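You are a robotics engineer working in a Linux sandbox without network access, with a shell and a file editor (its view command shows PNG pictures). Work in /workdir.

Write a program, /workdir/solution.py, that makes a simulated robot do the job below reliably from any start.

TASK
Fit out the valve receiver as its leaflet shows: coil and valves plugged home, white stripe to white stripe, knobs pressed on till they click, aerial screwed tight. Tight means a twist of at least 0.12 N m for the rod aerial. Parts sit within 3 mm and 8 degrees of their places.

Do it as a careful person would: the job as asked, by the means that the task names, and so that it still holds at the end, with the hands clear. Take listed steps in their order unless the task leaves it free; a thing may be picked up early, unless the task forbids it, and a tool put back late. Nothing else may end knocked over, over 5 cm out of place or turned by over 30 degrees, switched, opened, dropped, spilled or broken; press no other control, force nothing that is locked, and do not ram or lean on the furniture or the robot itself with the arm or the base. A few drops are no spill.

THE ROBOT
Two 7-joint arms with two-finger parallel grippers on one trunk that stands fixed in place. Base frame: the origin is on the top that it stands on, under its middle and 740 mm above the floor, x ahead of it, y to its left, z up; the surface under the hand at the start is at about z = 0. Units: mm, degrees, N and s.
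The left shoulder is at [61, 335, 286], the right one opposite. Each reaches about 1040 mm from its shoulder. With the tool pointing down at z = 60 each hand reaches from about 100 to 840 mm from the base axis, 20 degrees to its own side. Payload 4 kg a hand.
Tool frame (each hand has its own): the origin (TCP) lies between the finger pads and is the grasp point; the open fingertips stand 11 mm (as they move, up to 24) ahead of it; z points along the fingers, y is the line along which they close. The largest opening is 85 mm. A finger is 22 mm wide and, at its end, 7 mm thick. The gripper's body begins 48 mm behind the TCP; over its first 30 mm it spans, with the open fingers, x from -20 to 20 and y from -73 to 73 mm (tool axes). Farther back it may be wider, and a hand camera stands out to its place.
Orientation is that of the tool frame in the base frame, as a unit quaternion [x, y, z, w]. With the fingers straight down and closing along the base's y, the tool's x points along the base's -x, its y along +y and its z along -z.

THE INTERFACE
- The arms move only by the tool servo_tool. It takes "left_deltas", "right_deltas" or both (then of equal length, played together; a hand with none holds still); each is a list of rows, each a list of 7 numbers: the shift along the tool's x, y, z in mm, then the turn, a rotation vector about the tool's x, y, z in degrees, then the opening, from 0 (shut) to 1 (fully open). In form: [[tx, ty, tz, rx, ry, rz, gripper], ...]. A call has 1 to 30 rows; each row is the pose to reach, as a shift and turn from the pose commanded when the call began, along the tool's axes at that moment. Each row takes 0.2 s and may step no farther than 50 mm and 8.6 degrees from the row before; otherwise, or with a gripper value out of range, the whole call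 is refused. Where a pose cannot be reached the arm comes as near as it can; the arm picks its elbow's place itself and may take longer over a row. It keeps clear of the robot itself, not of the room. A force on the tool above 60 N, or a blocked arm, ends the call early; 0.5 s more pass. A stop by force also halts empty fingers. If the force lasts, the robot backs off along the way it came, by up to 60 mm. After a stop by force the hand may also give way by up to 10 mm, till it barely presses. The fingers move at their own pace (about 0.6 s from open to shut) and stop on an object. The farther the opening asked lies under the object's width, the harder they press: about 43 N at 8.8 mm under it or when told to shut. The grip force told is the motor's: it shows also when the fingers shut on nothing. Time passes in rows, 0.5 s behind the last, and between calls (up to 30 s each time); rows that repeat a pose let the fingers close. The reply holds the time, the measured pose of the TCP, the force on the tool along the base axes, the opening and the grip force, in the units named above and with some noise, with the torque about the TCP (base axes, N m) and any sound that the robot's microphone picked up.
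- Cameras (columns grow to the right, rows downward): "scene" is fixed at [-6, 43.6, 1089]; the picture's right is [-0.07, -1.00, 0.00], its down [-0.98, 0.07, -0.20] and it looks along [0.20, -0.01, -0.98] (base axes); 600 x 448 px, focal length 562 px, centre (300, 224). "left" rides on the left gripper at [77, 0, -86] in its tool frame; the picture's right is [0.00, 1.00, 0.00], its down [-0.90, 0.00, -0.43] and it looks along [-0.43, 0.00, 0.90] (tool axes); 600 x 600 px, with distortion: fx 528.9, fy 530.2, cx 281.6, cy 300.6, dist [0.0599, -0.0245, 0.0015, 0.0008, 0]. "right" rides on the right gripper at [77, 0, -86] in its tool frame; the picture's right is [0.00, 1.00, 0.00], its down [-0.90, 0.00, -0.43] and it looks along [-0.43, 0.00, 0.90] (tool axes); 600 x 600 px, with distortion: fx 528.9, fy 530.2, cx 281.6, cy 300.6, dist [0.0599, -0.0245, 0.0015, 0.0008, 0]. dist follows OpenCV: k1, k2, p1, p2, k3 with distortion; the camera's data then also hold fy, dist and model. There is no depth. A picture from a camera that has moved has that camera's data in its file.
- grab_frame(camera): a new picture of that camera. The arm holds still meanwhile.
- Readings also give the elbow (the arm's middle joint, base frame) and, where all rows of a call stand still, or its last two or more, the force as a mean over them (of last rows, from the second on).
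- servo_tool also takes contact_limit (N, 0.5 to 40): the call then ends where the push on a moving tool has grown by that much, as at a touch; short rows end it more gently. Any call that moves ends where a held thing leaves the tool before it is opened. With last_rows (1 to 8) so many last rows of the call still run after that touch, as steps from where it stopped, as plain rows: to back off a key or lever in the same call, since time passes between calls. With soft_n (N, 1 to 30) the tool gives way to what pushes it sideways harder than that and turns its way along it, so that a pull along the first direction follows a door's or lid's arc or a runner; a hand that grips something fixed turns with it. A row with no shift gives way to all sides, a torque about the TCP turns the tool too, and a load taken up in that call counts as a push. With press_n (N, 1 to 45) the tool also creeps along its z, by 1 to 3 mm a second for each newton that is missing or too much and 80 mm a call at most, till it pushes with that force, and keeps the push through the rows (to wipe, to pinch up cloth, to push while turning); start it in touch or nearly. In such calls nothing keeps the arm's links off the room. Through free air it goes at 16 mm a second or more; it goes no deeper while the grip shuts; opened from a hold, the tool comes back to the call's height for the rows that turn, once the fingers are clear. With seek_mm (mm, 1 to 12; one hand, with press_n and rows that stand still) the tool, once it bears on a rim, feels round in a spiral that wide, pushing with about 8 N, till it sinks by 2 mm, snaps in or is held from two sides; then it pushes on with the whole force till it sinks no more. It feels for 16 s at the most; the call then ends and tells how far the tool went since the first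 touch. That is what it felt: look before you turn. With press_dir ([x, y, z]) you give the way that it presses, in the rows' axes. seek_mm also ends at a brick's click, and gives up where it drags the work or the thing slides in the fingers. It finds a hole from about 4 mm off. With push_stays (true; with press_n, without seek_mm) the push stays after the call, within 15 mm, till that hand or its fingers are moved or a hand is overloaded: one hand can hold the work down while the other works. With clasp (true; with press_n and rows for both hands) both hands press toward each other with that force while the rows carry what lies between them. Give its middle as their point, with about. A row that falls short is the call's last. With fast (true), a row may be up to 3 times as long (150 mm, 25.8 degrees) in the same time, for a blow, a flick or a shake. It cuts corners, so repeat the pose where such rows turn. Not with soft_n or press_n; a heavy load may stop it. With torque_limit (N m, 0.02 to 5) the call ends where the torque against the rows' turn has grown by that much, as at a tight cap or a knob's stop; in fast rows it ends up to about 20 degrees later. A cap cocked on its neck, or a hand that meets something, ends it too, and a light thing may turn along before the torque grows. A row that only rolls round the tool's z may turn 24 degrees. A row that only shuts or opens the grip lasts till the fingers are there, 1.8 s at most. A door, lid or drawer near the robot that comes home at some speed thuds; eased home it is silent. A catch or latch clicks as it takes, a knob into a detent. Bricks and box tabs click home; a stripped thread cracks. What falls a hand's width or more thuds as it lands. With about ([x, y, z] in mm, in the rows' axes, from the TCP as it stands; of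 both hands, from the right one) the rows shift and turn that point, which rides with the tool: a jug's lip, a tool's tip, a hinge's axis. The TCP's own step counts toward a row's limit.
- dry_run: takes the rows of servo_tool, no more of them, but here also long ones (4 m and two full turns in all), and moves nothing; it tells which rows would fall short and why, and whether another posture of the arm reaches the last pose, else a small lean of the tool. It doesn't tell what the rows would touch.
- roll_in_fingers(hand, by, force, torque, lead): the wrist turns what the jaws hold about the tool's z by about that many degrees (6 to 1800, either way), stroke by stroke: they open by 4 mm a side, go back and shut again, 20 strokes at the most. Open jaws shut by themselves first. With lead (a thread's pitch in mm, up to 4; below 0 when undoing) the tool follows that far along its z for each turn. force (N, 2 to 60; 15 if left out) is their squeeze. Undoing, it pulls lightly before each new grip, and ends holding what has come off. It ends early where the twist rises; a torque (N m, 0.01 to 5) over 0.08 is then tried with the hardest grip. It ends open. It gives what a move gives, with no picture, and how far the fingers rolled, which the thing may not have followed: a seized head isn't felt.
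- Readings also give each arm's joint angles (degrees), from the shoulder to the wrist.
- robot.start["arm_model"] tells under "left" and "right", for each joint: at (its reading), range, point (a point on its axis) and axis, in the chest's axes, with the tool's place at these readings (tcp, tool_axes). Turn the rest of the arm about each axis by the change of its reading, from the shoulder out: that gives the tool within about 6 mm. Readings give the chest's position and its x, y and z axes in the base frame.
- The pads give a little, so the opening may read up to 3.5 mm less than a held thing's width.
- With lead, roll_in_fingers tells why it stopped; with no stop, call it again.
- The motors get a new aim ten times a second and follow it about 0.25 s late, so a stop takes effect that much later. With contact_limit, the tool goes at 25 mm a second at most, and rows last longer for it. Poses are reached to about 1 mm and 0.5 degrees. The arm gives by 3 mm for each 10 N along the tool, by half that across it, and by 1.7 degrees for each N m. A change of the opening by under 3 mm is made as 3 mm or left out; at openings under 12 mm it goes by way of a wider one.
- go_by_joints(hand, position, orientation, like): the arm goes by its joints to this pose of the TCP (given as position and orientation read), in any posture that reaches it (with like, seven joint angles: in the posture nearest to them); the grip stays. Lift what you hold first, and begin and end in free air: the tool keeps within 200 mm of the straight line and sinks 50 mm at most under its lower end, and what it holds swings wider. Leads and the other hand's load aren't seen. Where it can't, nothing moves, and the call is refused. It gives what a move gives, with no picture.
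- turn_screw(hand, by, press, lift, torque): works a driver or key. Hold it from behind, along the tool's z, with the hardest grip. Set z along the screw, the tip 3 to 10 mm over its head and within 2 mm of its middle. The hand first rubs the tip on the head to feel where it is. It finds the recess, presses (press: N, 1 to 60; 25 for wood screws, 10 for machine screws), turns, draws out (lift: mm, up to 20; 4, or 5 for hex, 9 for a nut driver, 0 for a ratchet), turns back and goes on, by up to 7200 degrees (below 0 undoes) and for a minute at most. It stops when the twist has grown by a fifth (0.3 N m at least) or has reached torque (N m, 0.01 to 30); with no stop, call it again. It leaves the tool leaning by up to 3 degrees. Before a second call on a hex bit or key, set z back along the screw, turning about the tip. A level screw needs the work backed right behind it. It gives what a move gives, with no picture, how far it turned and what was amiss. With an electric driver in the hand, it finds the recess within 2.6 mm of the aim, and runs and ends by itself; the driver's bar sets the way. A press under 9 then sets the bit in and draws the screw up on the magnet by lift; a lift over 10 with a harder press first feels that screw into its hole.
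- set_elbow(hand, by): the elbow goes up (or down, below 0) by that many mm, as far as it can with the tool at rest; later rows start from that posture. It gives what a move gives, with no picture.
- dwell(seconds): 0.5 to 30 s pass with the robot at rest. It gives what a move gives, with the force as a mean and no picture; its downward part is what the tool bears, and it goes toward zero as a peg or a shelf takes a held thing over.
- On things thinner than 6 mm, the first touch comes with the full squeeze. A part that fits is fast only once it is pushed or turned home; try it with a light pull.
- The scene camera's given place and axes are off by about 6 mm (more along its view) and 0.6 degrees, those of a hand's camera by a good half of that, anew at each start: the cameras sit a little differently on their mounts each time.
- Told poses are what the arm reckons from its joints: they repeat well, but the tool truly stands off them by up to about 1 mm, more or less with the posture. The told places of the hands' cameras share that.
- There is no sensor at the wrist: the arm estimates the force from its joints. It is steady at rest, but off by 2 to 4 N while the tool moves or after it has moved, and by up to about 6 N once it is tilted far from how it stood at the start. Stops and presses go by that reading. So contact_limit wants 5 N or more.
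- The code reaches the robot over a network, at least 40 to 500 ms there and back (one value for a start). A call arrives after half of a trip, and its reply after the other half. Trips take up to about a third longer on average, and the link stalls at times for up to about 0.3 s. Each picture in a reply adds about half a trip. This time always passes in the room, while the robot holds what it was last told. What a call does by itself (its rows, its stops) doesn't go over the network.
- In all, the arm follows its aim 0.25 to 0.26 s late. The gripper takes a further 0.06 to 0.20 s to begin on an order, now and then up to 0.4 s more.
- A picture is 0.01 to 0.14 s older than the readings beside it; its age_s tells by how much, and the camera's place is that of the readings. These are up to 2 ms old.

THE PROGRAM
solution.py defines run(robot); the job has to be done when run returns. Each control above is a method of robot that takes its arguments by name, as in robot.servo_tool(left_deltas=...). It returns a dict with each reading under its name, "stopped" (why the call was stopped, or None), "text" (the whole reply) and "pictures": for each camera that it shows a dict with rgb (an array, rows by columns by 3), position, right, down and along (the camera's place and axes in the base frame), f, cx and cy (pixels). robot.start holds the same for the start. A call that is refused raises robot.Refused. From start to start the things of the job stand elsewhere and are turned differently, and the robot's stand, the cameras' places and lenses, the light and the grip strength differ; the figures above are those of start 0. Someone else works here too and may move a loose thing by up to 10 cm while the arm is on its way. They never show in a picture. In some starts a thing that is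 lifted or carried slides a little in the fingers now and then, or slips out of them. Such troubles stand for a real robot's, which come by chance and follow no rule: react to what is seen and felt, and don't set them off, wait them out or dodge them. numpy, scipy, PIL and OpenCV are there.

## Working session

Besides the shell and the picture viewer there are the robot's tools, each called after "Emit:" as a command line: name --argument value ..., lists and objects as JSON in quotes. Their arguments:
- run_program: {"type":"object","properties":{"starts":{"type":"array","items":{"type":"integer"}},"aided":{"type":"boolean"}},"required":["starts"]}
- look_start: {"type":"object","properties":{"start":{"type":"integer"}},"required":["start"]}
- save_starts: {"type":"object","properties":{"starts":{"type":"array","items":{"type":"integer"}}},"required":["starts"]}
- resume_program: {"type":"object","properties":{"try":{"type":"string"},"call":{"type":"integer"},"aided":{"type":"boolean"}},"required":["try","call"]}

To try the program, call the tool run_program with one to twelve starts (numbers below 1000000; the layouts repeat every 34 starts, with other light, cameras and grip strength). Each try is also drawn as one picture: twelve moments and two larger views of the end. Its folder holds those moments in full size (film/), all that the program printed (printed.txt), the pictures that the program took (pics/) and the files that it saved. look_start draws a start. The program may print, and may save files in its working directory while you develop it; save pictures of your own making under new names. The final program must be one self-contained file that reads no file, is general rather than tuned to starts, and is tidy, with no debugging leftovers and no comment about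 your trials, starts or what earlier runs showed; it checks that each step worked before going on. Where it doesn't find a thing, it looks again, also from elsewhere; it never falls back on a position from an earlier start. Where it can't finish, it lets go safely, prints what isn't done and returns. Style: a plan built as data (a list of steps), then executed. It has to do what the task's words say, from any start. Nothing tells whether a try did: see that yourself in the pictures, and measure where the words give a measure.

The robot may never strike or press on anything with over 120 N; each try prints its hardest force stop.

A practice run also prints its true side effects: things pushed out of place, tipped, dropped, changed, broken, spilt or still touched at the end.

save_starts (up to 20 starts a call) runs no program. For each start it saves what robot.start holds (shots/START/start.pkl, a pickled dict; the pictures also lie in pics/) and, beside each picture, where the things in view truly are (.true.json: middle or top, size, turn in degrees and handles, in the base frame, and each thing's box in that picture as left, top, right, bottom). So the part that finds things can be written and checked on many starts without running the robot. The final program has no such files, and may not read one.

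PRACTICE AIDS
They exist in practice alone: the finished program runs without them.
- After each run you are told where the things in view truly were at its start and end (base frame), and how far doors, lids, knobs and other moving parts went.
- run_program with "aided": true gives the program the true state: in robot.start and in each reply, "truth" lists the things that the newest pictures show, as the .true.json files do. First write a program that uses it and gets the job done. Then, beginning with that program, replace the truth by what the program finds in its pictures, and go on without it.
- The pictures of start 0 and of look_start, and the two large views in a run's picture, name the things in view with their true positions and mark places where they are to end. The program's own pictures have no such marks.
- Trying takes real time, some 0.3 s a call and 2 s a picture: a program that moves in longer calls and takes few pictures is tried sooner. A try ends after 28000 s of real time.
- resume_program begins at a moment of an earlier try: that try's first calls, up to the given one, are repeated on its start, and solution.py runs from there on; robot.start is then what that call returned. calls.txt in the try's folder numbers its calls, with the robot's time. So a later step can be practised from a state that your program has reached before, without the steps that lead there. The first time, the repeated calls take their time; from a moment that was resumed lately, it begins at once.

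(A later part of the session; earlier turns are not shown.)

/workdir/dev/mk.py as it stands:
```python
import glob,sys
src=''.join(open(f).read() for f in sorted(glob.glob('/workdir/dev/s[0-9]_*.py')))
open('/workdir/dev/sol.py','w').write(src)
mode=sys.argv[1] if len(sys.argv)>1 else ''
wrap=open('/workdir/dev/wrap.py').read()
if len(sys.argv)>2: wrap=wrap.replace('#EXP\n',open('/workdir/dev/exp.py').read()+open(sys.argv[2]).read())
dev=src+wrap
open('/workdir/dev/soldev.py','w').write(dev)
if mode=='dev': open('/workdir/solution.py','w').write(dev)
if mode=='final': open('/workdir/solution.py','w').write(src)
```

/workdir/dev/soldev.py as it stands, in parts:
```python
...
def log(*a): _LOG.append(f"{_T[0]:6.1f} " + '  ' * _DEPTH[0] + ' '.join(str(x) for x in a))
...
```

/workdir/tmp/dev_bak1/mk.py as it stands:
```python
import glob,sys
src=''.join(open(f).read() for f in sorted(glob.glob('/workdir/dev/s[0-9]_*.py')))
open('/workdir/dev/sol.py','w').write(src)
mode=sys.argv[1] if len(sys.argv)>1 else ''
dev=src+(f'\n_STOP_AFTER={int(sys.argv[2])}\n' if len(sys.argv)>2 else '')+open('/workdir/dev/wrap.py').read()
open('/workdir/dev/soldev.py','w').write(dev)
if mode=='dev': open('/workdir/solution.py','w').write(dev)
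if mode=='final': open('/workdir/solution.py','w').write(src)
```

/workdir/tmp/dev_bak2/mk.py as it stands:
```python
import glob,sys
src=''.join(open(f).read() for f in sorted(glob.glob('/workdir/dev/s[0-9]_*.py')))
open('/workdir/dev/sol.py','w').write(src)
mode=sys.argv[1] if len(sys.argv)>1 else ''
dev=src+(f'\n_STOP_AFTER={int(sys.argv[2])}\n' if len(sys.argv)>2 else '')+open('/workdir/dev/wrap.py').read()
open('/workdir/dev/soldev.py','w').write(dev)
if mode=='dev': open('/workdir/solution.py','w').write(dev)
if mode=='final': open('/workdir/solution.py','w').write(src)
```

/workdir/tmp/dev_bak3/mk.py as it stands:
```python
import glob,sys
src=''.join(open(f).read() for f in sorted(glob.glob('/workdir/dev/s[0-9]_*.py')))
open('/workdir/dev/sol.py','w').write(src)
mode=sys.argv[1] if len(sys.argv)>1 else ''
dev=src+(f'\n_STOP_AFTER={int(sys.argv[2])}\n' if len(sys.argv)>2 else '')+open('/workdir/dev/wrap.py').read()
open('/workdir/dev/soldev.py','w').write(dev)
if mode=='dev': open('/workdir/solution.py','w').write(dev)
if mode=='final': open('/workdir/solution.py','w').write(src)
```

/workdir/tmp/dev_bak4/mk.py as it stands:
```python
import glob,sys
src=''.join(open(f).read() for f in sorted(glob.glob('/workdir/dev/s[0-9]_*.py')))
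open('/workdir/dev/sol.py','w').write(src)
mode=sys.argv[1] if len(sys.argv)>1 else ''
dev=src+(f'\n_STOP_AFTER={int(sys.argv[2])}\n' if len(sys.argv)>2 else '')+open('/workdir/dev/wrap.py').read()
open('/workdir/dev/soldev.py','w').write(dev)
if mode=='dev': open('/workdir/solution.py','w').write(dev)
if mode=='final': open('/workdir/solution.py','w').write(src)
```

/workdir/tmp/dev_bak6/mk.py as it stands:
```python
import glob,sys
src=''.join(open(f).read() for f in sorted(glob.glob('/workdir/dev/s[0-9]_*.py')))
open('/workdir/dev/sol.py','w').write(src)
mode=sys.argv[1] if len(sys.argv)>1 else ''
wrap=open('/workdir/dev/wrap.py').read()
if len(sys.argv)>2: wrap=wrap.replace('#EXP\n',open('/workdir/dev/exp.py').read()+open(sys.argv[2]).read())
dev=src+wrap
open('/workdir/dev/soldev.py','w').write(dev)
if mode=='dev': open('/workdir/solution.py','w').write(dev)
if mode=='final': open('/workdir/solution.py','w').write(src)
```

```bash
cd /workdir && tmp/L 031 11 70 520 150 | grep -v "pic\|go_by\|dry\|confirm_cab" | grep -v "confirm [rgsco][eoilr][dlea][ dven] *[vekr]" | head -120
```

```text
 127.3 #1 servo l [307.4 310.1 389.] J [8 -28 0 116 4 67 -9] F [2.5 1.9 -0.9] w 85.0 0.1 tz -0.21 
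 143.6 find_cabinet True [315.3 31.1 86.6 -0.3 -0.3 -69.2]
 143.6 > calibrate 
 196.0 > find_parts 
 196.0 find red valve True 0.55 [198.1 336.5 24.3] [46 -88 5]
 196.0 find orange knob True 0.55 [316.2 -294.8 12.] [0 4 100]
 196.0 find green coil False -
 196.0 find rod aerial True 0.55 [279.8 -231.4 29.] [1 -1 100]
 196.0 find gold valve True 0.50 [360.7 -430.4 17.3] [-34 93 12]
 196.0 find cream knob True 0.47 [511.1 274.5 10.3] [-3 0 100]
 196.0 find silver valve True 0.45 [442. 300.4 23.7] [-74 66 12]
 196.0 find clear valve True 0.46 [478.5 358.8 28.1] [-92 37 10]
 229.9 find green coil False -
 229.9 > push_home green coil
 229.9 > find_again green coil
 251.5 confirm orange knob True 0.45 [319. -294.9 12.6] [0 6 100]
 251.5 confirm rod aerial True 0.48 [279.8 -231.1 29.] [1 -1 100]
 251.5 confirm cream knob True 0.61 [510. 274.9 10.] [-3 -2 100]
 251.5 confirm clear valve True 0.47 [478.3 359. 28.2] [-92 37 10]
 251.5 find green coil False -
 251.5 find green coil False -
 275.4 confirm orange knob True 0.60 [317.1 -294.6 11.8] [0 2 100]
 275.4 confirm rod aerial True 0.53 [281.3 -230.7 29.] [1 -1 100]
 275.4 confirm clear valve True 0.47 [478.5 355.3 28.] [-92 38 10]
 275.4 find green coil False -
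 275.4 find green coil False -
 306.4 confirm cream knob True 0.59 [509.1 274.4 10.2] [-3 -3 100]
 306.4 confirm clear valve True 0.48 [478.2 358.4 28.1] [-92 37 10]
 306.4 find green coil True 0.41 [732.9 -452.3 19.2] [-11 -99 5]
 306.4 > close_in green coil
 306.4 choose_grasp green coil right cost 42 (array([-27.8, 3.2, 0.]), True) w 0/0 at [719. -502.2 58.6] lean 28 on part [-36.8 -8.2 53.]
 317.4 #63 servo r [351.4 -406.1 329.9] J [-7 -1 7 103 0 78 0] F [-0.7 -0.2 -0.5] w 0.0 33.2 tz 0.05 
 317.4 > look_twice right
 328.3 confirm green coil True 0.48 [733.7 -453. 16.4] [-12 -99 5]
 328.3 confirm green coil True 0.48 [733.7 -453.1 16.3] [-12 -99 5]
 328.3 choose_grasp green coil right cost 42 (array([-27.8, 3.3, 0.]), True) w 0/0 at [719.5 -502.8 55.9] lean 28 on part [-36.8 -8.2 53.1]
 330.4 #71 servo r [691.7 -499.1 244.8] J [-16 32 2 81 -10 40 -163] F [-0.8 0.7 -1.2] w 0.0 33.8 tz -0.21 
 332.0 #72 servo r [691.4 -500. 109.] J [-17 42 1 92 -16 20 -155] F [-1.5 1.5 -0.5] w 0.0 33.5 tz -0.21 
 332.0 confirm green coil True 0.45 [733.5 -452.7 16.8] [-12 -99 4]
 332.0 confirm green coil True 0.45 [733.5 -452.7 16.8] [-12 -99 4]
 332.0 choose_grasp green coil right cost 42 (array([-27.8, 3.3, 0.]), True) w 0/0 at [719.5 -502.6 56.] lean 28 on part [-36.8 -8.2 52.9]
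 334.2 #74 servo r [691.6 -499.6 109.1] J [-17 42 1 92 -16 20 -155] F [-1.6 1.5 -0.6] w 0.0 33.6 tz -0.21 
 335.4 #75 servo r [719.7 -502.3 70.2] J [-16 48 1 86 -18 18 -155] F [0.9 0.3 -0.3] w 0.0 33.6 tz -0.15 
 338.9 #76 servo r [719.7 -502.5 55.8] J [-16 50 1 87 -18 16 -154] F [-0.2 0.2 -0.4] w 0.0 33.3 tz -0.12 {'cl': 5.0} STOP
 340.4 #77 servo r [720.2 -502.7 55.9] J [-16 50 1 87 -18 16 -154] F [-0.1 -0.5 0.2] w 0.0 34.6 tz 0.07 {'cl': 5.0} STOP
 341.7 #78 servo r [720.6 -502.6 55.9] J [-16 50 1 87 -18 16 -154] F [-0.9 -0.7 3.] w 0.0 33.9 tz 0.05 
 345.4 #79 servo r [692.5 -498.9 53.4] J [-18 48 -1 93 -19 12 -152] F [0.8 0.8 -0.9] w 0.0 33.5 tz -0.22 
 347.0 #80 servo r [692.3 -499.2 78.4] J [-17 45 0 92 -19 16 -152] F [-1. -0.5 -2.2] w 0.0 33.4 tz -0.18 
 348.8 #81 servo r [691.8 -498.1 246.2] J [-12 32 8 82 -15 40 -160] F [-0.2 -0.4 -0.6] w 0.0 33.8 tz -0.13 
 348.8 > close_in green coil
 348.8 choose_grasp green coil right cost 35 (array([-27.8, 3.3, 0.]), True) w 0/0 at [707.9 -481.1 55.1] lean 28 on part [-36.8 -8.2 32.9]
 348.8 > look_twice right
 353.7 confirm green coil False 0.26 [719.6 -451. 16.8] [-12 -99 4]
 353.7 confirm green coil False 0.26 [719.6 -451. 16.8] [-12 -99 4]
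 353.7 find green coil True 0.47 [729. -452.9 15.1] [-12 -99 4]
 353.7 choose_grasp green coil right cost 40 (array([-27.8, 3.3, -0.]), True) w 0/0 at [716.1 -492.9 53.8] lean 28 on part [-36.9 -8.1 42.9]
 357.3 #89 servo r [688.3 -489.7 245.3] J [-14 31 5 83 -12 39 -162] F [-0.8 1.4 -0.9] w 0.0 33.4 tz -0.24 
 358.8 #90 servo r [687.9 -489.5 106.5] J [-16 42 1 93 -18 19 -154] F [-0.1 0.9 -0.8] w 0.0 33.4 tz -0.15 
 358.8 confirm green coil True 0.44 [728.3 -452.1 16.7] [-11 -99 3]
 358.8 confirm green coil True 0.44 [728.3 -452.1 16.6] [-12 -99 4]
 358.8 choose_grasp green coil right cost 37 (array([-27.8, 3.2, 0.]), True) w 0/0 at [715.5 -492.3 55.] lean 28 on part [-36.9 -8.1 42.8]
 361.1 #92 servo r [687.8 -489.7 107.7] J [-16 42 1 93 -18 19 -154] F [-0.2 0.6 -0.8] w 0.0 33.8 tz -0.21 
 362.2 #93 servo r [715.5 -492.8 70.3] J [-15 48 1 88 -19 18 -154] F [-0.5 1.3 -0.6] w 0.0 34.0 tz -0.15 
 365.6 #94 servo r [715.4 -491.7 55.2] J [-16 49 1 88 -20 16 -153] F [-0.3 1. 0.] w 0.0 34.3 tz -0.14 {'cl': 5.0} STOP
 367.2 #95 servo r [716.8 -492.2 55.3] J [-16 49 1 88 -20 16 -153] F [-1.1 1.3 0.4] w 0.0 33.9 tz -0.19 {'cl': 5.0} STOP
 368.6 #96 servo r [717.2 -492.2 55.3] J [-16 49 1 88 -20 15 -153] F [-1.9 0.5 3.5] w 0.0 33.6 tz -0.18 
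 372.1 #97 servo r [689.2 -488.6 53.1] J [-18 47 -2 94 -20 11 -151] F [-1.4 0.9 -0.7] w 0.0 33.2 tz -0.35 
 373.7 #98 servo r [689. -488.7 77.6] J [-16 45 0 94 -21 15 -151] F [-0.2 0.6 -1.1] w 0.0 33.9 tz -0.2 
 375.4 #99 servo r [688.5 -489.1 245.4] J [-11 31 9 83 -16 39 -159] F [-1.7 0.7 -0.7] w 0.0 33.5 tz -0.12 
 375.4 > close_in green coil
 375.4 choose_grasp green coil right cost 52 w 29/37 at [705.1 -463.9 34.5] lean 26 on part [-17.3 -7.7 15.]
 377.5 #100 servo r [688.6 -489.1 245.5] J [-11 31 9 83 -16 39 -159] F [-1.6 0.6 -0.6] w 36.7 0.1 tz -0.12 
 377.5 > look_twice right
 395.0 confirm green coil True 0.51 [723.3 -452.6 11.7] [-11 -99 9]
 395.0 confirm green coil True 0.51 [725. -452.7 13.4] [-14 -99 8]
 395.0 choose_grasp green coil right cost 45 (array([-27.7, 4. , 0.]), True) w 0/0 at [712.6 -481.8 52.8] lean 28 on part [-36.8 -8. 33.7]
 397.2 #109 servo r [680. -471.9 245.1] J [-20 33 1 78 -21 50 118] F [-0.8 -1.1 0.8] w 0.0 33.5 tz 0.1 
 397.2 > look_twice right
 415.1 confirm green coil True 0.45 [723.3 -451.4 17.6] [-13 -99 4]
 415.1 confirm green coil True 0.46 [723.2 -451.4 17.7] [-13 -99 4]
 415.1 choose_grasp green coil right cost 35 (array([-27.8, 3.6, -0.]), True) w 0/0 at [711.2 -481.4 55.9] lean 28 on part [-36.9 -8.1 32.9]
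 417.4 #118 servo r [683.4 -477.7 245.4] J [-13 30 3 85 -8 38 -167] F [0.8 0.4 -0.9] w 0.0 34.0 tz -0.16 
 418.9 #119 servo r [683. -477.5 108.4] J [-12 41 4 95 -20 18 -154] F [-0.9 1.8 -1.4] w 0.0 33.8 tz -0.37 
 418.9 confirm green coil True 0.45 [723.6 -451.4 17.] [-13 -99 4]
 418.9 confirm green coil True 0.45 [723.6 -451.4 17.] [-13 -99 4]
 418.9 choose_grasp green coil right cost 35 (array([-27.8, 3.6, 0.]), True) w 0/0 at [711.5 -481.4 55.2] lean 28 on part [-36.9 -8.1 32.9]
 421.2 #121 servo r [683.9 -477.6 108.4] J [-12 41 4 94 -20 18 -155] F [-0.7 0.6 -1.2] w 0.0 33.8 tz -0.27 
 422.4 #122 servo r [711.2 -481.3 69.5] J [-12 47 4 90 -21 16 -154] F [-1.4 0.2 -0.2] w 0.0 33.6 tz -0.23 
 425.9 #123 servo r [711.7 -481.9 54.4] J [-13 49 3 90 -22 15 -153] F [-1.1 -1.3 1.9] w 0.0 33.6 tz -0.07 {'cl': 5.0} STOP
 427.4 #124 servo r [712.5 -481.7 54.8] J [-13 49 3 90 -22 14 -153] F [-0.9 -0.6 1.4] w 0.0 33.6 tz -0.13 {'cl': 5.0} STOP
 428.7 #125 servo r [712.9 -481.8 54.9] J [-13 49 3 90 -22 14 -153] F [-1. -0.4 4.1] w 0.0 34.0 tz -0.11 
 432.5 #126 servo r [685.5 -478.3 52.6] J [-15 47 1 96 -23 10 -151] F [-1.8 -0.6 -1.2] w 0.0 33.6 tz -0.09 
 434.0 #127 servo r [684.8 -477.9 77.1] J [-13 44 3 96 -23 14 -151] F [-0.6 1.5 -0.8] w 0.0 34.0 tz -0.35 
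 435.8 #128 servo r [684.6 -477.7 245.2] J [-7 30 13 85 -17 38 -160] F [-0.2 -0.2 -1.2] w 0.0 33.8 tz -0.14 
 435.8 > close_in green coil
 435.8 choose_grasp green coil right cost 32 w 29/37 at [700.6 -458.8 35.2] lean 24 on part [-17.7 -7.9 11.]
 437.0 #129 servo r [684.6 -477.6 245.3] J [-7 30 13 85 -17 38 -160] F [-0.1 -0.2 -1.3] w 36.7 0.1 tz -0.13 
 437.0 > look_twice right
 453.2 confirm green coil False 0.20 [709.7 -449.6 17.] [-13 -99 4]
 453.2 confirm green coil False 0.20 [709.7 -449.6 17.] [-13 -99 4]
 453.2 find green coil True 0.48 [720.2 -450.9 16.5] [-14 -99 4]
 453.2 choose_grasp green coil right cost 43 (array([-27.7, 3.9, 0.]), True) w 0/0 at [707.9 -480.8 54.7] lean 28 on part [-36.9 -8.1 32.8]
 457.0 #138 servo r [676.7 -453.6 245.1] J [-11 30 0 82 1 43 94] F [0.4 0.7 -0.3] w 0.0 33.7 tz -0.25 
 457.0 > look_twice right
 473.7 confirm green coil True 0.46 [719.5 -451. 16.2] [-13 -99 4]
 473.7 confirm green coil True 0.46 [719.5 -451. 16.1] [-14 -99 4]
 473.7 choose_grasp green coil right cost 35 (array([-27.7, 3.8, 0.]), True) w 0/0 at [707.3 -480.9 54.4] lean 28 on part [-36.9 -8.1 32.9]
 475.8 #147 servo r [680. -476.8 245.] J [-13 30 3 85 -8 38 -167] F [0.8 1.6 -1.6] w 0.0 33.9 tz -0.27 
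 477.3 #148 servo r [679.3 -476.8 107.4] J [-12 40 5 95 -21 18 -154] F [1. 0.5 -1.2] w 0.0 33.5 tz -0.35 
 477.3 confirm green coil True 0.44 [719.4 -450.6 16.6] [-13 -99 3]
 477.3 confirm green coil True 0.44 [719.4 -450.6 16.7] [-13 -99 3]
 477.3 choose_grasp green coil right cost 35 (array([-27.8, 3.7, -0.]), True) w 0/0 at [707.2 -480.7 54.6] lean 28 on part [-36.9 -8.1 32.7]
 479.5 #150 servo r [679.3 -476.7 107.5] J [-12 40 5 95 -21 18 -154] F [1. 0.4 -1.2] w 0.0 33.8 tz -0.35 
 480.6 #151 servo r [707.1 -480. 69.1] J [-12 47 4 91 -23 16 -153] F [0.3 -0.5 -0.9] w 0.0 33.6 tz 0.01 
 484.0 #152 servo r [707.6 -480.8 54.7] J [-13 48 3 91 -23 14 -152] F [-1.8 0.8 0.3] w 0.0 33.6 tz -0.22 {'cl': 5.0} STOP
 485.5 #153 servo r [707.8 -480.8 54.7] J [-13 48 3 91 -23 14 -152] F [-2.5 1.2 -0.6] w 0.0 33.5 tz -0.16 {'cl': 5.0} STOP
 486.9 #154 servo r [708.2 -480.8 54.6] J [-13 48 3 91 -23 14 -152] F [-3.4 1.1 2.5] w 0.0 34.1 tz -0.07 
 490.4 #155 servo r [680.3 -477.1 52.6] J [-15 46 1 97 -24 10 -150] F [-0.6 1.1 0.] w 0.0 33.3 tz -0.24 
 492.0 #156 servo r [679.9 -477.6 77.2] J [-13 44 3 96 -24 13 -150] F [-0.2 1.1 -1.3] w 0.0 33.8 tz -0.32 
 493.7 #157 servo r [679.1 -476.9 246.4] J [-6 30 14 86 -18 38 -160] F [-0.7 -0.3 1.1] w 0.0 33.9 tz -0.17 
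```

View /workdir/runs/031_start11/film.png

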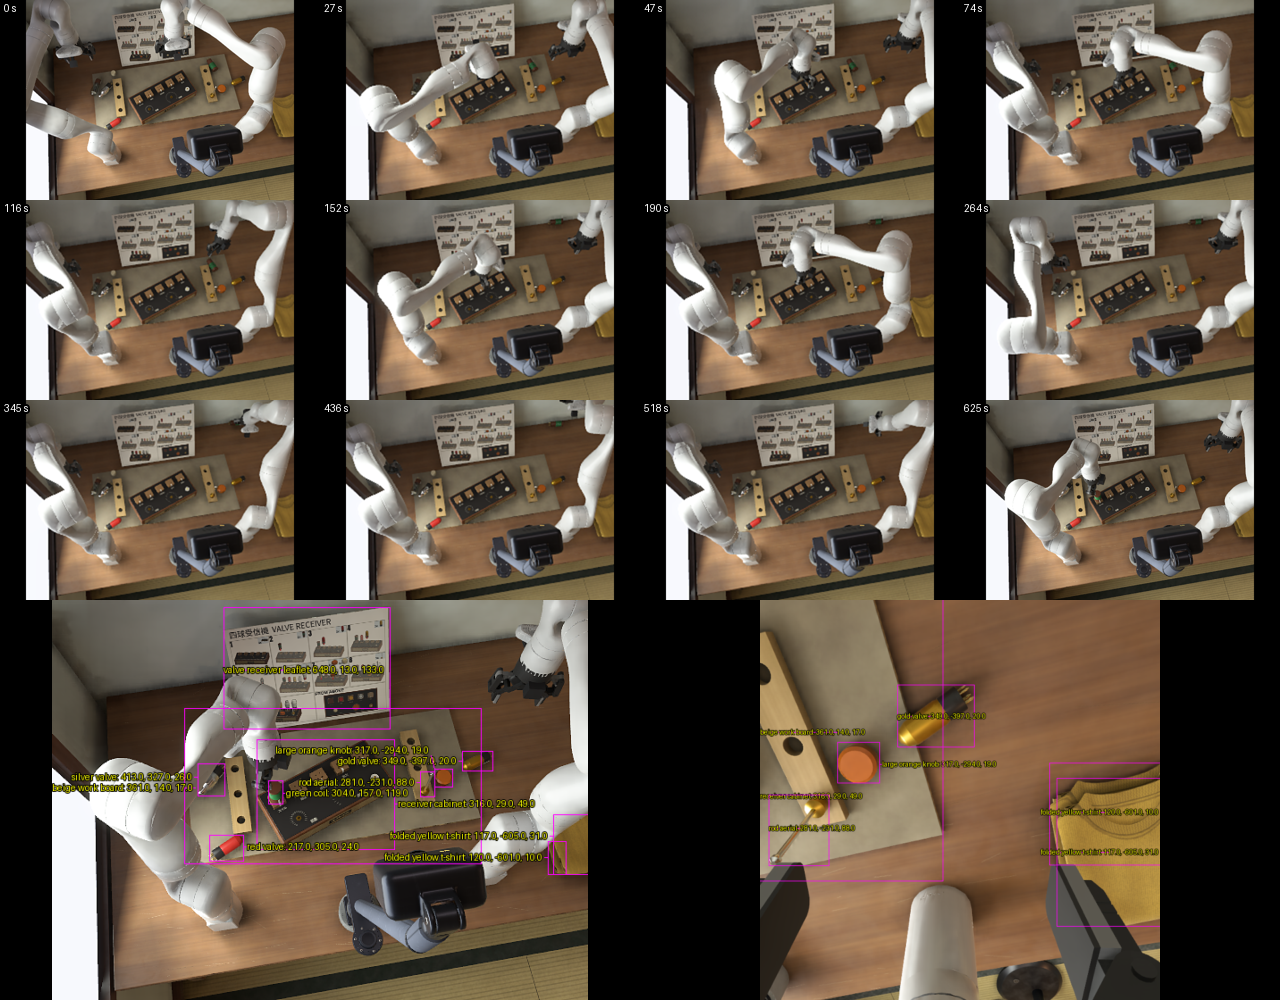

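```bash
cd /workdir && python dev/mk.py dev && grep -c leant runs/031_start11/log.txt
```

```text
0
```

Emit:
run_program --starts '[22,23,24,25,26,27,28,31,32,33,15,8]'

```text
start 22: the program ran to its end; ended at 1146 s after 573 calls; force stops 0; side effects: none; picture: runs/032_start22/film.png
truly, at the start (base frame, mm): receiver cabinet middle [264.0, -26.0, 46.0], turned -5.0 degrees; green coil middle [443.0, -228.0, 25.0], turned 13.0 degrees; red valve middle [43.0, 142.0, 15.0], turned 161.0 degrees; gold valve middle [447.0, -304.0, 24.0], turned 131.0 degrees; silver valve middle [452.0, 242.0, 26.0], turned -156.0 degrees; clear valve middle [356.0, 321.0, 28.0], turned -82.0 degrees; small cream knob middle [236.0, 293.0, 19.0], turned -147.0 degrees; large orange knob middle [250.0, -401.0, 19.0], turned -40.0 degrees; rod aerial middle [231.0, -281.0, 88.0], turned 90.0 degrees; valve receiver leaflet middle [587.0, -50.0, 133.0], turned -90.0 degrees; beige work board middle [311.0, -36.0, 17.0], turned -90.0 degrees
truly, at the end (base frame, mm): receiver cabinet middle [264.0, -26.0, 46.0], turned -5.0 degrees; red valve middle [204.0, 13.0, 121.0], turned -5.0 degrees; gold valve middle [266.0, 7.0, 122.0], turned -5.0 degrees; silver valve middle [328.0, 3.0, 128.0], turned -5.0 degrees; clear valve middle [389.0, -3.0, 133.0], turned -5.0 degrees; large orange knob middle [291.0, -65.0, 84.0], turned -86.0 degrees; rod aerial middle [383.0, -76.0, 141.0], turned -116.0 degrees; folded yellow t-shirt middle [67.0, -655.0, 31.0], turned -89.0 degrees; folded yellow t-shirt middle [70.0, -651.0, 10.0], turned -91.0 degrees
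[1146] The receiver is fitted out.
cpu 62 t 1146

start 23: the program ran to its end; ended at 1140 s after 514 calls; force stops 0; side effects: none; picture: runs/032_start23/film.png
truly, at the start (base frame, mm): receiver cabinet middle [235.0, -137.0, 46.0], turned 5.0 degrees; green coil middle [273.0, -332.0, 25.0], turned -83.0 degrees; red valve middle [207.0, 48.0, 24.0], turned 158.0 degrees; gold valve middle [380.0, -365.0, 24.0], turned -115.0 degrees; silver valve middle [376.0, 267.0, 26.0], turned 101.0 degrees; clear valve middle [441.0, 291.0, 28.0], turned -142.0 degrees; small cream knob middle [424.0, 82.0, 19.0], turned 99.0 degrees; large orange knob middle [265.0, -439.0, 10.0], turned -81.0 degrees; rod aerial middle [231.0, -281.0, 88.0], turned 90.0 degrees; valve receiver leaflet middle [589.0, -51.0, 133.0], turned -91.0 degrees; beige work board middle [311.0, -36.0, 17.0], turned -90.0 degrees
truly, at the end (base frame, mm): receiver cabinet middle [235.0, -137.0, 46.0], turned 5.0 degrees; green coil middle [107.0, -113.0, 114.0], turned 5.0 degrees; red valve middle [169.0, -108.0, 121.0], turned 5.0 degrees; gold valve middle [230.0, -103.0, 122.0], turned 5.0 degrees; silver valve middle [293.0, -97.0, 128.0], turned 5.0 degrees; clear valve middle [354.0, -92.0, 133.0], turned 5.0 degrees; small cream knob middle [138.0, -181.0, 82.0], turned -163.0 degrees; large orange knob middle [268.0, -170.0, 84.0], turned 151.0 degrees; rod aerial middle [361.0, -166.0, 142.0], turned 142.0 degrees; folded yellow t-shirt middle [67.0, -655.0, 31.0], turned -89.0 degrees; folded yellow t-shirt middle [70.0, -651.0, 10.0], turned -91.0 degrees
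[746] Trouble: the orange knob slipped out of the right hand.
[1140] The receiver is fitted out.
cpu 63 t 1140

start 24: the program ran to its end; ended at 1229 s after 499 calls; force stops 0; side effects: none; picture: runs/032_start24/film.png
truly, at the start (base frame, mm): receiver cabinet middle [287.0, -89.0, 49.0], turned 111.0 degrees; green coil middle [346.0, -443.0, 25.0], turned 177.0 degrees; red valve middle [203.0, 235.0, 24.0], turned 93.0 degrees; gold valve middle [488.0, -131.0, 24.0], turned -69.0 degrees; silver valve middle [483.0, 93.0, 26.0], turned 156.0 degrees; clear valve middle [349.0, 390.0, 19.0], turned -119.0 degrees; small cream knob middle [521.0, 171.0, 19.0], turned -109.0 degrees; large orange knob middle [441.0, -378.0, 19.0], turned 66.0 degrees; rod aerial middle [281.0, -331.0, 88.0], turned 90.0 degrees; beige work board middle [361.0, -86.0, 17.0], turned -90.0 degrees; valve receiver leaflet middle [645.0, -85.0, 133.0], turned -91.0 degrees
truly, at the end (base frame, mm): receiver cabinet middle [287.0, -89.0, 49.0], turned 111.0 degrees; green coil middle [301.0, -217.0, 119.0], turned 111.0 degrees; red valve middle [278.0, -159.0, 124.0], turned 111.0 degrees; gold valve middle [256.0, -102.0, 125.0], turned 111.0 degrees; silver valve middle [233.0, -43.0, 129.0], turned 111.0 degrees; clear valve middle [211.0, 15.0, 133.0], turned 111.0 degrees; small cream knob middle [357.0, -169.0, 86.0], turned 72.0 degrees; large orange knob middle [310.0, -48.0, 86.0], turned -170.0 degrees; rod aerial middle [280.0, 41.0, 142.0], turned -47.0 degrees; folded yellow t-shirt middle [117.0, -705.0, 31.0], turned -89.0 degrees; folded yellow t-shirt middle [120.0, -701.0, 10.0], turned -91.0 degrees
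[1229] The receiver is fitted out.
cpu 59 t 1229

start 25: the program ran to its end; ended at 1350 s after 597 calls; force stops 0; side effects: none; picture: runs/032_start25/film.png
truly, at the start (base frame, mm): receiver cabinet middle [278.0, 4.0, 46.0], turned 4.0 degrees; green coil middle [492.0, -322.0, 25.0], turned -36.0 degrees; red valve middle [246.0, 143.0, 24.0], turned 38.0 degrees; gold valve middle [486.0, -203.0, 24.0], turned -179.0 degrees; silver valve middle [414.0, 290.0, 26.0], turned 178.0 degrees; clear valve middle [296.0, 292.0, 28.0], turned -28.0 degrees; small cream knob middle [484.0, 122.0, 19.0], turned -124.0 degrees; large orange knob middle [337.0, -360.0, 19.0], turned 17.0 degrees; rod aerial middle [281.0, -281.0, 88.0], turned 90.0 degrees; beige work board middle [361.0, -36.0, 17.0], turned -90.0 degrees; valve receiver leaflet middle [644.0, -25.0, 133.0], turned -90.0 degrees
truly, at the end (base frame, mm): receiver cabinet middle [278.0, 4.0, 46.0], turned 4.0 degrees; green coil middle [151.0, 29.0, 114.0], turned 4.0 degrees; red valve middle [213.0, 33.0, 120.0], turned 4.0 degrees; gold valve middle [274.0, 37.0, 123.0], turned 4.0 degrees; silver valve middle [336.0, 42.0, 128.0], turned 4.0 degrees; clear valve middle [398.0, 47.0, 133.0], turned 4.0 degrees; small cream knob middle [181.0, -39.0, 82.0], turned -18.0 degrees; large orange knob middle [310.0, -30.0, 84.0], turned -142.0 degrees; rod aerial middle [403.0, -27.0, 141.0], turned -46.0 degrees; folded yellow t-shirt middle [117.0, -655.0, 31.0], turned -89.0 degrees; folded yellow t-shirt middle [120.0, -651.0, 10.0], turned -91.0 degrees
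[417] Trouble: the gold valve has shifted in the left hand.
[464] Trouble: the gold valve has shifted in the left hand.
[511] Trouble: the gold valve has shifted in the left hand.
[776] Trouble: the clear valve has shifted in the right hand.
[824] Trouble: the clear valve has shifted in the right hand.
[1350] The receiver is fitted out.
cpu 61 t 1350

start 26: the program ran to its end; ended at 1231 s after 496 calls; force stops 0; side effects: none; picture: runs/032_start26/film.png
truly, at the start (base frame, mm): receiver cabinet middle [298.0, -101.0, 49.0], turned -26.0 degrees; green coil middle [446.0, -527.0, 16.0], turned 176.0 degrees; red valve middle [259.0, 285.0, 24.0], turned -4.0 degrees; gold valve middle [311.0, -392.0, 24.0], turned 128.0 degrees; silver valve middle [495.0, 199.0, 26.0], turned 13.0 degrees; clear valve middle [290.0, 219.0, 28.0], turned 124.0 degrees; small cream knob middle [429.0, 268.0, 19.0], turned 110.0 degrees; large orange knob middle [320.0, -462.0, 19.0], turned 0.0 degrees; rod aerial middle [281.0, -331.0, 88.0], turned 90.0 degrees; valve receiver leaflet middle [643.0, -101.0, 133.0], turned -88.0 degrees; beige work board middle [361.0, -86.0, 17.0], turned -90.0 degrees
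truly, at the end (base frame, mm): receiver cabinet middle [298.0, -102.0, 49.0], turned -26.0 degrees; green coil middle [201.0, -18.0, 119.0], turned -26.0 degrees; red valve middle [257.0, -44.0, 124.0], turned -26.0 degrees; gold valve middle [312.0, -71.0, 125.0], turned -25.0 degrees; silver valve middle [369.0, -98.0, 129.0], turned -26.0 degrees; clear valve middle [425.0, -124.0, 133.0], turned -26.0 degrees; small cream knob middle [192.0, -91.0, 86.0], turned -165.0 degrees; large orange knob middle [310.0, -147.0, 86.0], turned 115.0 degrees; rod aerial middle [393.0, -191.0, 142.0], turned -76.0 degrees; folded yellow t-shirt middle [117.0, -705.0, 31.0], turned -89.0 degrees; folded yellow t-shirt middle [120.0, -701.0, 10.0], turned -91.0 degrees
[1231] The receiver is fitted out.
cpu 55 t 1231

start 27: the program ran to its end; ended at 1418 s after 566 calls; force stops 0; side effects: none; picture: runs/032_start27/film.png
truly, at the start (base frame, mm): receiver cabinet middle [293.0, -42.0, 49.0], turned 89.0 degrees; green coil middle [345.0, -450.0, 25.0], turned 179.0 degrees; red valve middle [150.0, 25.0, 24.0], turned -48.0 degrees; gold valve middle [429.0, -304.0, 24.0], turned -165.0 degrees; silver valve middle [417.0, -72.0, 26.0], turned 25.0 degrees; clear valve middle [442.0, 219.0, 28.0], turned -159.0 degrees; small cream knob middle [323.0, 226.0, 19.0], turned -92.0 degrees; large orange knob middle [318.0, -385.0, 19.0], turned -175.0 degrees; rod aerial middle [224.0, -331.0, 88.0], turned 90.0 degrees; valve receiver leaflet middle [587.0, -100.0, 133.0], turned -90.0 degrees; beige work board middle [302.0, -85.0, 17.0], turned -90.0 degrees
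truly, at the end (base frame, mm): receiver cabinet middle [294.0, -42.0, 49.0], turned 89.0 degrees; green coil middle [258.0, -165.0, 119.0], turned 89.0 degrees; red valve middle [259.0, -103.0, 124.0], turned 89.0 degrees; gold valve middle [260.0, -41.0, 124.0], turned 89.0 degrees; silver valve middle [261.0, 21.0, 129.0], turned 89.0 degrees; clear valve middle [262.0, 83.0, 133.0], turned 89.0 degrees; small cream knob middle [329.0, -142.0, 86.0], turned -73.0 degrees; large orange knob middle [331.0, -12.0, 86.0], turned -45.0 degrees; rod aerial middle [336.0, 82.0, 142.0], turned -91.0 degrees; folded yellow t-shirt middle [67.0, -705.0, 31.0], turned -89.0 degrees; folded yellow t-shirt middle [70.0, -701.0, 10.0], turned -91.0 degrees
[449] Trouble: the right hand did not get hold of the gold valve.
[1417] The receiver is fitted out.
cpu 78 t 1417

start 28: the program ran to its end; ended at 1258 s after 569 calls; force stops 0; side effects: none; picture: runs/032_start28/film.png
truly, at the start (base frame, mm): receiver cabinet middle [371.0, 14.0, 49.0], turned -90.0 degrees; green coil middle [480.0, -274.0, 25.0], turned 74.0 degrees; red valve middle [215.0, -48.0, 24.0], turned -149.0 degrees; gold valve middle [404.0, -274.0, 57.0], turned -31.0 degrees; silver valve middle [379.0, 516.0, 17.0], turned 59.0 degrees; clear valve middle [488.0, 193.0, 28.0], turned 5.0 degrees; small cream knob middle [413.0, 372.0, 19.0], turned -120.0 degrees; large orange knob middle [361.0, -311.0, 19.0], turned 90.0 degrees; rod aerial middle [281.0, -231.0, 88.0], turned 90.0 degrees; beige work board middle [361.0, 14.0, 17.0], turned -90.0 degrees; valve receiver leaflet middle [641.0, 42.0, 133.0], turned -89.0 degrees
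truly, at the end (base frame, mm): receiver cabinet middle [371.0, 14.0, 49.0], turned -90.0 degrees; green coil middle [405.0, 138.0, 119.0], turned -90.0 degrees; red valve middle [405.0, 76.0, 124.0], turned -90.0 degrees; gold valve middle [405.0, 14.0, 124.0], turned -90.0 degrees; silver valve middle [405.0, -48.0, 129.0], turned -90.0 degrees; clear valve middle [405.0, -110.0, 133.0], turned -90.0 degrees; small cream knob middle [335.0, 114.0, 86.0], turned 58.0 degrees; large orange knob middle [335.0, -16.0, 86.0], turned -90.0 degrees; rod aerial middle [331.0, -110.0, 142.0], turned -50.0 degrees; folded yellow t-shirt middle [117.0, -605.0, 31.0], turned -89.0 degrees; folded yellow t-shirt middle [120.0, -601.0, 10.0], turned -91.0 degrees
[190] Trouble: the green coil has shifted in the left hand.
[237] Trouble: the green coil has shifted in the left hand.
[284] Trouble: the green coil has shifted in the left hand.
[1258] The receiver is fitted out.
cpu 56 t 1258

start 31: the program ran to its end; ended at 1613 s after 596 calls; force stops 0; side effects: none; picture: runs/032_start31/film.png
truly, at the start (base frame, mm): receiver cabinet middle [262.0, -39.0, 49.0], turned 159.0 degrees; green coil middle [273.0, -393.0, 25.0], turned 143.0 degrees; red valve middle [149.0, 219.0, 24.0], turned -74.0 degrees; gold valve middle [387.0, -413.0, 24.0], turned -126.0 degrees; silver valve middle [341.0, 218.0, 26.0], turned -78.0 degrees; clear valve middle [270.0, 112.0, 28.0], turned -114.0 degrees; small cream knob middle [396.0, 273.0, 19.0], turned -135.0 degrees; large orange knob middle [326.0, -448.0, 19.0], turned 101.0 degrees; rod aerial middle [231.0, -331.0, 88.0], turned 90.0 degrees; valve receiver leaflet middle [587.0, -100.0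, 133.0], turned -90.0 degrees; beige work board middle [311.0, -86.0, 17.0], turned -90.0 degrees
truly, at the end (base frame, mm): receiver cabinet middle [262.0, -39.0, 49.0], turned 159.0 degrees; green coil middle [365.0, -116.0, 119.0], turned 159.0 degrees; red valve middle [308.0, -93.0, 124.0], turned 159.0 degrees; gold valve middle [250.0, -71.0, 124.0], turned 159.0 degrees; silver valve middle [192.0, -48.0, 129.0], turned 159.0 degrees; clear valve middle [134.0, -26.0, 133.0], turned 159.0 degrees; small cream knob middle [368.0, -42.0, 86.0], turned -47.0 degrees; large orange knob middle [247.0, 5.0, 86.0], turned -122.0 degrees; rod aerial middle [161.0, 43.0, 142.0], turned -39.0 degrees; folded yellow t-shirt middle [67.0, -705.0, 31.0], turned -89.0 degrees; folded yellow t-shirt middle [70.0, -701.0, 10.0], turned -91.0 degrees
[223] Trouble: the green coil has shifted in the left hand.
[283] Trouble: the green coil has shifted in the left hand.
[342] Trouble: the green coil has shifted in the left hand.
[1613] The receiver is fitted out.
cpu 83 t 1613

start 32: the program ran to its end; ended at 1508 s after 593 calls; force stops 0; side effects: none; picture: runs/032_start32/film.png
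truly, at the start (base frame, mm): receiver cabinet middle [317.0, -45.0, 49.0], turned 43.0 degrees; green coil middle [424.0, -481.0, 21.0], turned -52.0 degrees; red valve middle [209.0, 250.0, 24.0], turned -169.0 degrees; gold valve middle [429.0, -389.0, 24.0], turned 66.0 degrees; silver valve middle [426.0, 303.0, 22.0], turned 59.0 degrees; clear valve middle [364.0, 285.0, 26.0], turned 41.0 degrees; small cream knob middle [476.0, 231.0, 19.0], turned -86.0 degrees; large orange knob middle [307.0, -451.0, 19.0], turned -153.0 degrees; rod aerial middle [281.0, -331.0, 88.0], turned 90.0 degrees; valve receiver leaflet middle [640.0, -91.0, 133.0], turned -90.0 degrees; beige work board middle [361.0, -86.0, 17.0], turned -90.0 degrees
truly, at the end (base frame, mm): receiver cabinet middle [317.0, -46.0, 49.0], turned 43.0 degrees; green coil middle [203.0, -105.0, 119.0], turned 43.0 degrees; red valve middle [248.0, -63.0, 124.0], turned 43.0 degrees; gold valve middle [294.0, -21.0, 125.0], turned 43.0 degrees; silver valve middle [339.0, 21.0, 129.0], turned 43.0 degrees; clear valve middle [385.0, 64.0, 133.0], turned 43.0 degrees; small cream knob middle [268.0, -140.0, 86.0], turned 32.0 degrees; large orange knob middle [364.0, -52.0, 86.0], turned 1.0 degrees; rod aerial middle [435.0, 9.0, 142.0], turned -66.0 degrees; folded yellow t-shirt middle [117.0, -705.0, 31.0], turned -89.0 degrees; folded yellow t-shirt middle [120.0, -701.0, 10.0], turned -91.0 degrees
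[504] Trouble: the gold valve does not go into its place.
[556] Trouble: the gold valve has shifted in the left hand.
[942] Trouble: the clear valve has shifted in the right hand.
[1507] The receiver is fitted out.
cpu 71 t 1507

start 33: the program ran to its end; ended at 1247 s after 546 calls; force stops 0; side effects: none; picture: runs/032_start33/film.png
truly, at the start (base frame, mm): receiver cabinet middle [387.0, -123.0, 49.0], turned 87.0 degrees; green coil middle [373.0, -592.0, 16.0], turned 117.0 degrees; red valve middle [222.0, 225.0, 24.0], turned 65.0 degrees; gold valve middle [440.0, -453.0, 24.0], turned -72.0 degrees; silver valve middle [436.0, 170.0, 26.0], turned 68.0 degrees; clear valve middle [404.0, 220.0, 28.0], turned -82.0 degrees; small cream knob middle [250.0, 157.0, 19.0], turned -2.0 degrees; large orange knob middle [488.0, -378.0, 19.0], turned 5.0 degrees; rod aerial middle [264.0, -385.0, 88.0], turned 93.0 degrees; beige work board middle [333.0, -136.0, 17.0], turned -87.0 degrees; valve receiver leaflet middle [646.0, -104.0, 133.0], turned -90.0 degrees
truly, at the end (base frame, mm): receiver cabinet middle [388.0, -123.0, 49.0], turned 87.0 degrees; green coil middle [347.0, -245.0, 119.0], turned 87.0 degrees; red valve middle [350.0, -183.0, 124.0], turned 87.0 degrees; gold valve middle [354.0, -121.0, 124.0], turned 87.0 degrees; silver valve middle [357.0, -59.0, 129.0], turned 87.0 degrees; clear valve middle [361.0, 3.0, 134.0], turned 87.0 degrees; small cream knob middle [418.0, -225.0, 86.0], turned 62.0 degrees; large orange knob middle [425.0, -95.0, 86.0], turned -158.0 degrees; rod aerial middle [434.0, -2.0, 142.0], turned -50.0 degrees; folded yellow t-shirt middle [117.0, -755.0, 31.0], turned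 -89.0 degrees; folded yellow t-shirt middle [120.0, -751.0, 10.0], turned -91.0 degrees
[1247] The receiver is fitted out.
cpu 56 t 1247

start 15: the program ran to its end; ended at 1311 s after 550 calls; force stops 0; side effects: none; picture: runs/032_start15/film.png
truly, at the start (base frame, mm): receiver cabinet middle [283.0, -87.0, 46.0], turned -12.0 degrees; green coil middle [362.0, -468.0, 24.0], turned -45.0 degrees; red valve middle [218.0, 275.0, 24.0], turned 159.0 degrees; gold valve middle [286.0, -431.0, 24.0], turned 46.0 degrees; silver valve middle [418.0, 286.0, 25.0], turned -29.0 degrees; clear valve middle [418.0, 209.0, 28.0], turned -66.0 degrees; small cream knob middle [303.0, 285.0, 19.0], turned 155.0 degrees; large orange knob middle [484.0, -394.0, 19.0], turned 112.0 degrees; rod aerial middle [278.0, -332.0, 88.0], turned 91.0 degrees; beige work board middle [355.0, -86.0, 17.0], turned -89.0 degrees; valve receiver leaflet middle [642.0, -87.0, 133.0], turned -89.0 degrees
truly, at the end (base frame, mm): receiver cabinet middle [283.0, -88.0, 46.0], turned -12.0 degrees; green coil middle [168.0, -30.0, 115.0], turned -12.0 degrees; red valve middle [228.0, -43.0, 121.0], turned -12.0 degrees; gold valve middle [288.0, -55.0, 123.0], turned -12.0 degrees; silver valve middle [349.0, -68.0, 128.0], turned -12.0 degrees; clear valve middle [410.0, -79.0, 134.0], turned -12.0 degrees; small cream knob middle [177.0, -103.0, 82.0], turned -57.0 degrees; large orange knob middle [305.0, -130.0, 84.0], turned 152.0 degrees; rod aerial middle [395.0, -153.0, 141.0], turned -79.0 degrees; folded yellow t-shirt middle [117.0, -705.0, 31.0], turned -89.0 degrees; folded yellow t-shirt middle [120.0, -701.0, 10.0], turned -91.0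 degrees
[624] Trouble: the silver valve does not go into its place.
[1311] The receiver is fitted out.
cpu 52 t 1311

start 8: the program ran to its end; ended at 1169 s after 515 calls; force stops 0; side effects: none; picture: runs/032_start8/film.png
truly, at the start (base frame, mm): receiver cabinet middle [306.0, 18.0, 46.0], turned -168.0 degrees; green coil middle [555.0, -350.0, 22.0], turned -96.0 degrees; red valve middle [243.0, 238.0, 24.0], turned -127.0 degrees; gold valve middle [486.0, -277.0, 24.0], turned 25.0 degrees; silver valve middle [482.0, -146.0, 26.0], turned -63.0 degrees; clear valve middle [495.0, 156.0, 28.0], turned 20.0 degrees; small cream knob middle [318.0, 292.0, 19.0], turned -36.0 degrees; large orange knob middle [324.0, -439.0, 19.0], turned -96.0 degrees; rod aerial middle [281.0, -331.0, 88.0], turned 90.0 degrees; valve receiver leaflet middle [643.0, -86.0, 133.0], turned -91.0 degrees; beige work board middle [361.0, -86.0, 17.0], turned -90.0 degrees
truly, at the end (base frame, mm): receiver cabinet middle [307.0, 18.0, 46.0], turned -168.0 degrees; green coil middle [434.0, 10.0, 119.0], turned -168.0 degrees; red valve middle [373.0, -2.0, 123.0], turned -168.0 degrees; gold valve middle [313.0, -15.0, 123.0], turned -168.0 degrees; silver valve middle [252.0, -28.0, 126.0], turned -168.0 degrees; clear valve middle [191.0, -41.0, 129.0], turned -168.0 degrees; small cream knob middle [396.0, 74.0, 86.0], turned 94.0 degrees; large orange knob middle [269.0, 47.0, 83.0], turned 163.0 degrees; rod aerial middle [176.0, 32.0, 137.0], turned -27.0 degrees; folded yellow t-shirt middle [117.0, -705.0, 31.0], turned -89.0 degrees; folded yellow t-shirt middle [120.0, -701.0, 10.0], turned -91.0 degrees
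[1168] The receiver is fitted out.
cpu 56 t 1168
```

```bash
cd /workdir && cat > tmp/S <<'EOF'
#!/bin/bash
for d in /workdir/runs/$1_*; do f=$d/log.txt; echo "$(basename $d) leant $(grep -c leant $f) snaps $(grep -c 'heard:.*\(snap\|click\)' $f) thud $(grep -c 'heard:.*thud' $f) crack $(grep -c 'crack' $f) press_down $(grep -c '> press_down' $f) put_down $(grep -c '> put_down' $f) seek $(grep -c seek_mm $f) refused $(grep -c REFUSED $f) rolls $(grep -c 'roll_' $f) tq $(grep -c 'torque_limit' $f) other: $(grep -o 'stopped.*' $f | grep -v 'as was asked' | cut -c1-70 | sort | uniq -c | tr '\n' ';')"; done
EOF
chmod +x tmp/S; tmp/S 032; ls runs/032_start22; cat runs/032_start22/printed.txt | tail -5
```

```text
032_start15 leant 0 snaps 7 thud 0 crack 0 press_down 0 put_down 0 seek 4 refused 0 rolls 7 tq 3 other:       3 stopped in row 2 (right hand): the torque grew by the amount asked; th;      1 stopped: the twist at the wrist rose to the torque asked for;
032_start22 leant 0 snaps 7 thud 0 crack 0 press_down 2 put_down 0 seek 1 refused 7 rolls 6 tq 3 other:       3 stopped in row 2 (right hand): the torque grew by the amount asked; th;      1 stopped in row 6 (left hand): it sank and bears again, or is held from;      1 stopped: the twist at the wrist rose to the torque asked for;
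032_start23 leant 0 snaps 7 thud 1 crack 0 press_down 0 put_down 0 seek 0 refused 0 rolls 6 tq 3 other:       1 stopped (right hand): the held thing left the tool; the commanded pose;      3 stopped in row 2 (right hand): the torque grew by the amount asked; th;      1 stopped: the twist at the wrist rose to the torque asked for;
032_start24 leant 0 snaps 7 thud 0 crack 0 press_down 0 put_down 0 seek 0 refused 0 rolls 6 tq 3 other:       3 stopped in row 2 (right hand): the torque grew by the amount asked; th;      1 stopped: the twist at the wrist rose to the torque asked for;
032_start25 leant 0 snaps 7 thud 0 crack 0 press_down 1 put_down 0 seek 0 refused 0 rolls 6 tq 3 other:       3 stopped in row 2 (right hand): the torque grew by the amount asked; th;      1 stopped: the twist at the wrist rose to the torque asked for;
032_start26 leant 0 snaps 7 thud 0 crack 0 press_down 0 put_down 0 seek 3 refused 0 rolls 7 tq 3 other:       3 stopped in row 2 (right hand): the torque grew by the amount asked; th;      1 stopped in row 6 (left hand): it sank and bears again, or is held from;      1 stopped: the twist at the wrist rose to the torque asked for;
032_start27 leant 0 snaps 7 thud 0 crack 0 press_down 0 put_down 2 seek 0 refused 0 rolls 6 tq 3 other:       3 stopped in row 2 (right hand): the torque grew by the amount asked; th;      1 stopped: the twist at the wrist rose to the torque asked for;
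032_start28 leant 0 snaps 7 thud 0 crack 0 press_down 1 put_down 0 seek 1 refused 3 rolls 6 tq 3 other:       3 stopped in row 2 (right hand): the torque grew by the amount asked; th;      1 stopped: the twist at the wrist rose to the torque asked for;
032_start31 leant 0 snaps 7 thud 0 crack 0 press_down 1 put_down 1 seek 1 refused 0 rolls 6 tq 3 other:       2 stopped in row 2 (right hand): the torque grew by the amount asked; th;      1 stopped in row 3 (right hand): the torque grew by the amount asked; th;      1 stopped: the twist at the wrist rose to the torque asked for;
032_start32 leant 0 snaps 7 thud 0 crack 0 press_down 0 put_down 1 seek 2 refused 0 rolls 6 tq 3 other:       3 stopped in row 2 (right hand): the torque grew by the amount asked; th;      1 stopped: the twist at the wrist rose to the torque asked for;
032_start33 leant 0 snaps 7 thud 0 crack 0 press_down 2 put_down 0 seek 1 refused 0 rolls 6 tq 3 other:       3 stopped in row 2 (right hand): the torque grew by the amount asked; th;      1 stopped: the twist at the wrist rose to the torque asked for;
032_start8 leant 0 snaps 7 thud 0 crack 0 press_down 1 put_down 0 seek 0 refused 0 rolls 6 tq 3 other:       3 stopped in row 2 (right hand): the torque grew by the amount asked; th;      1 stopped: the twist at the wrist rose to the torque asked for;
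calls.txt
film
film.png
log.txt
pics
printed.txt
rec.pkl
solution.py
[1146] The receiver is fitted out.
cpu 62 t 1146
```

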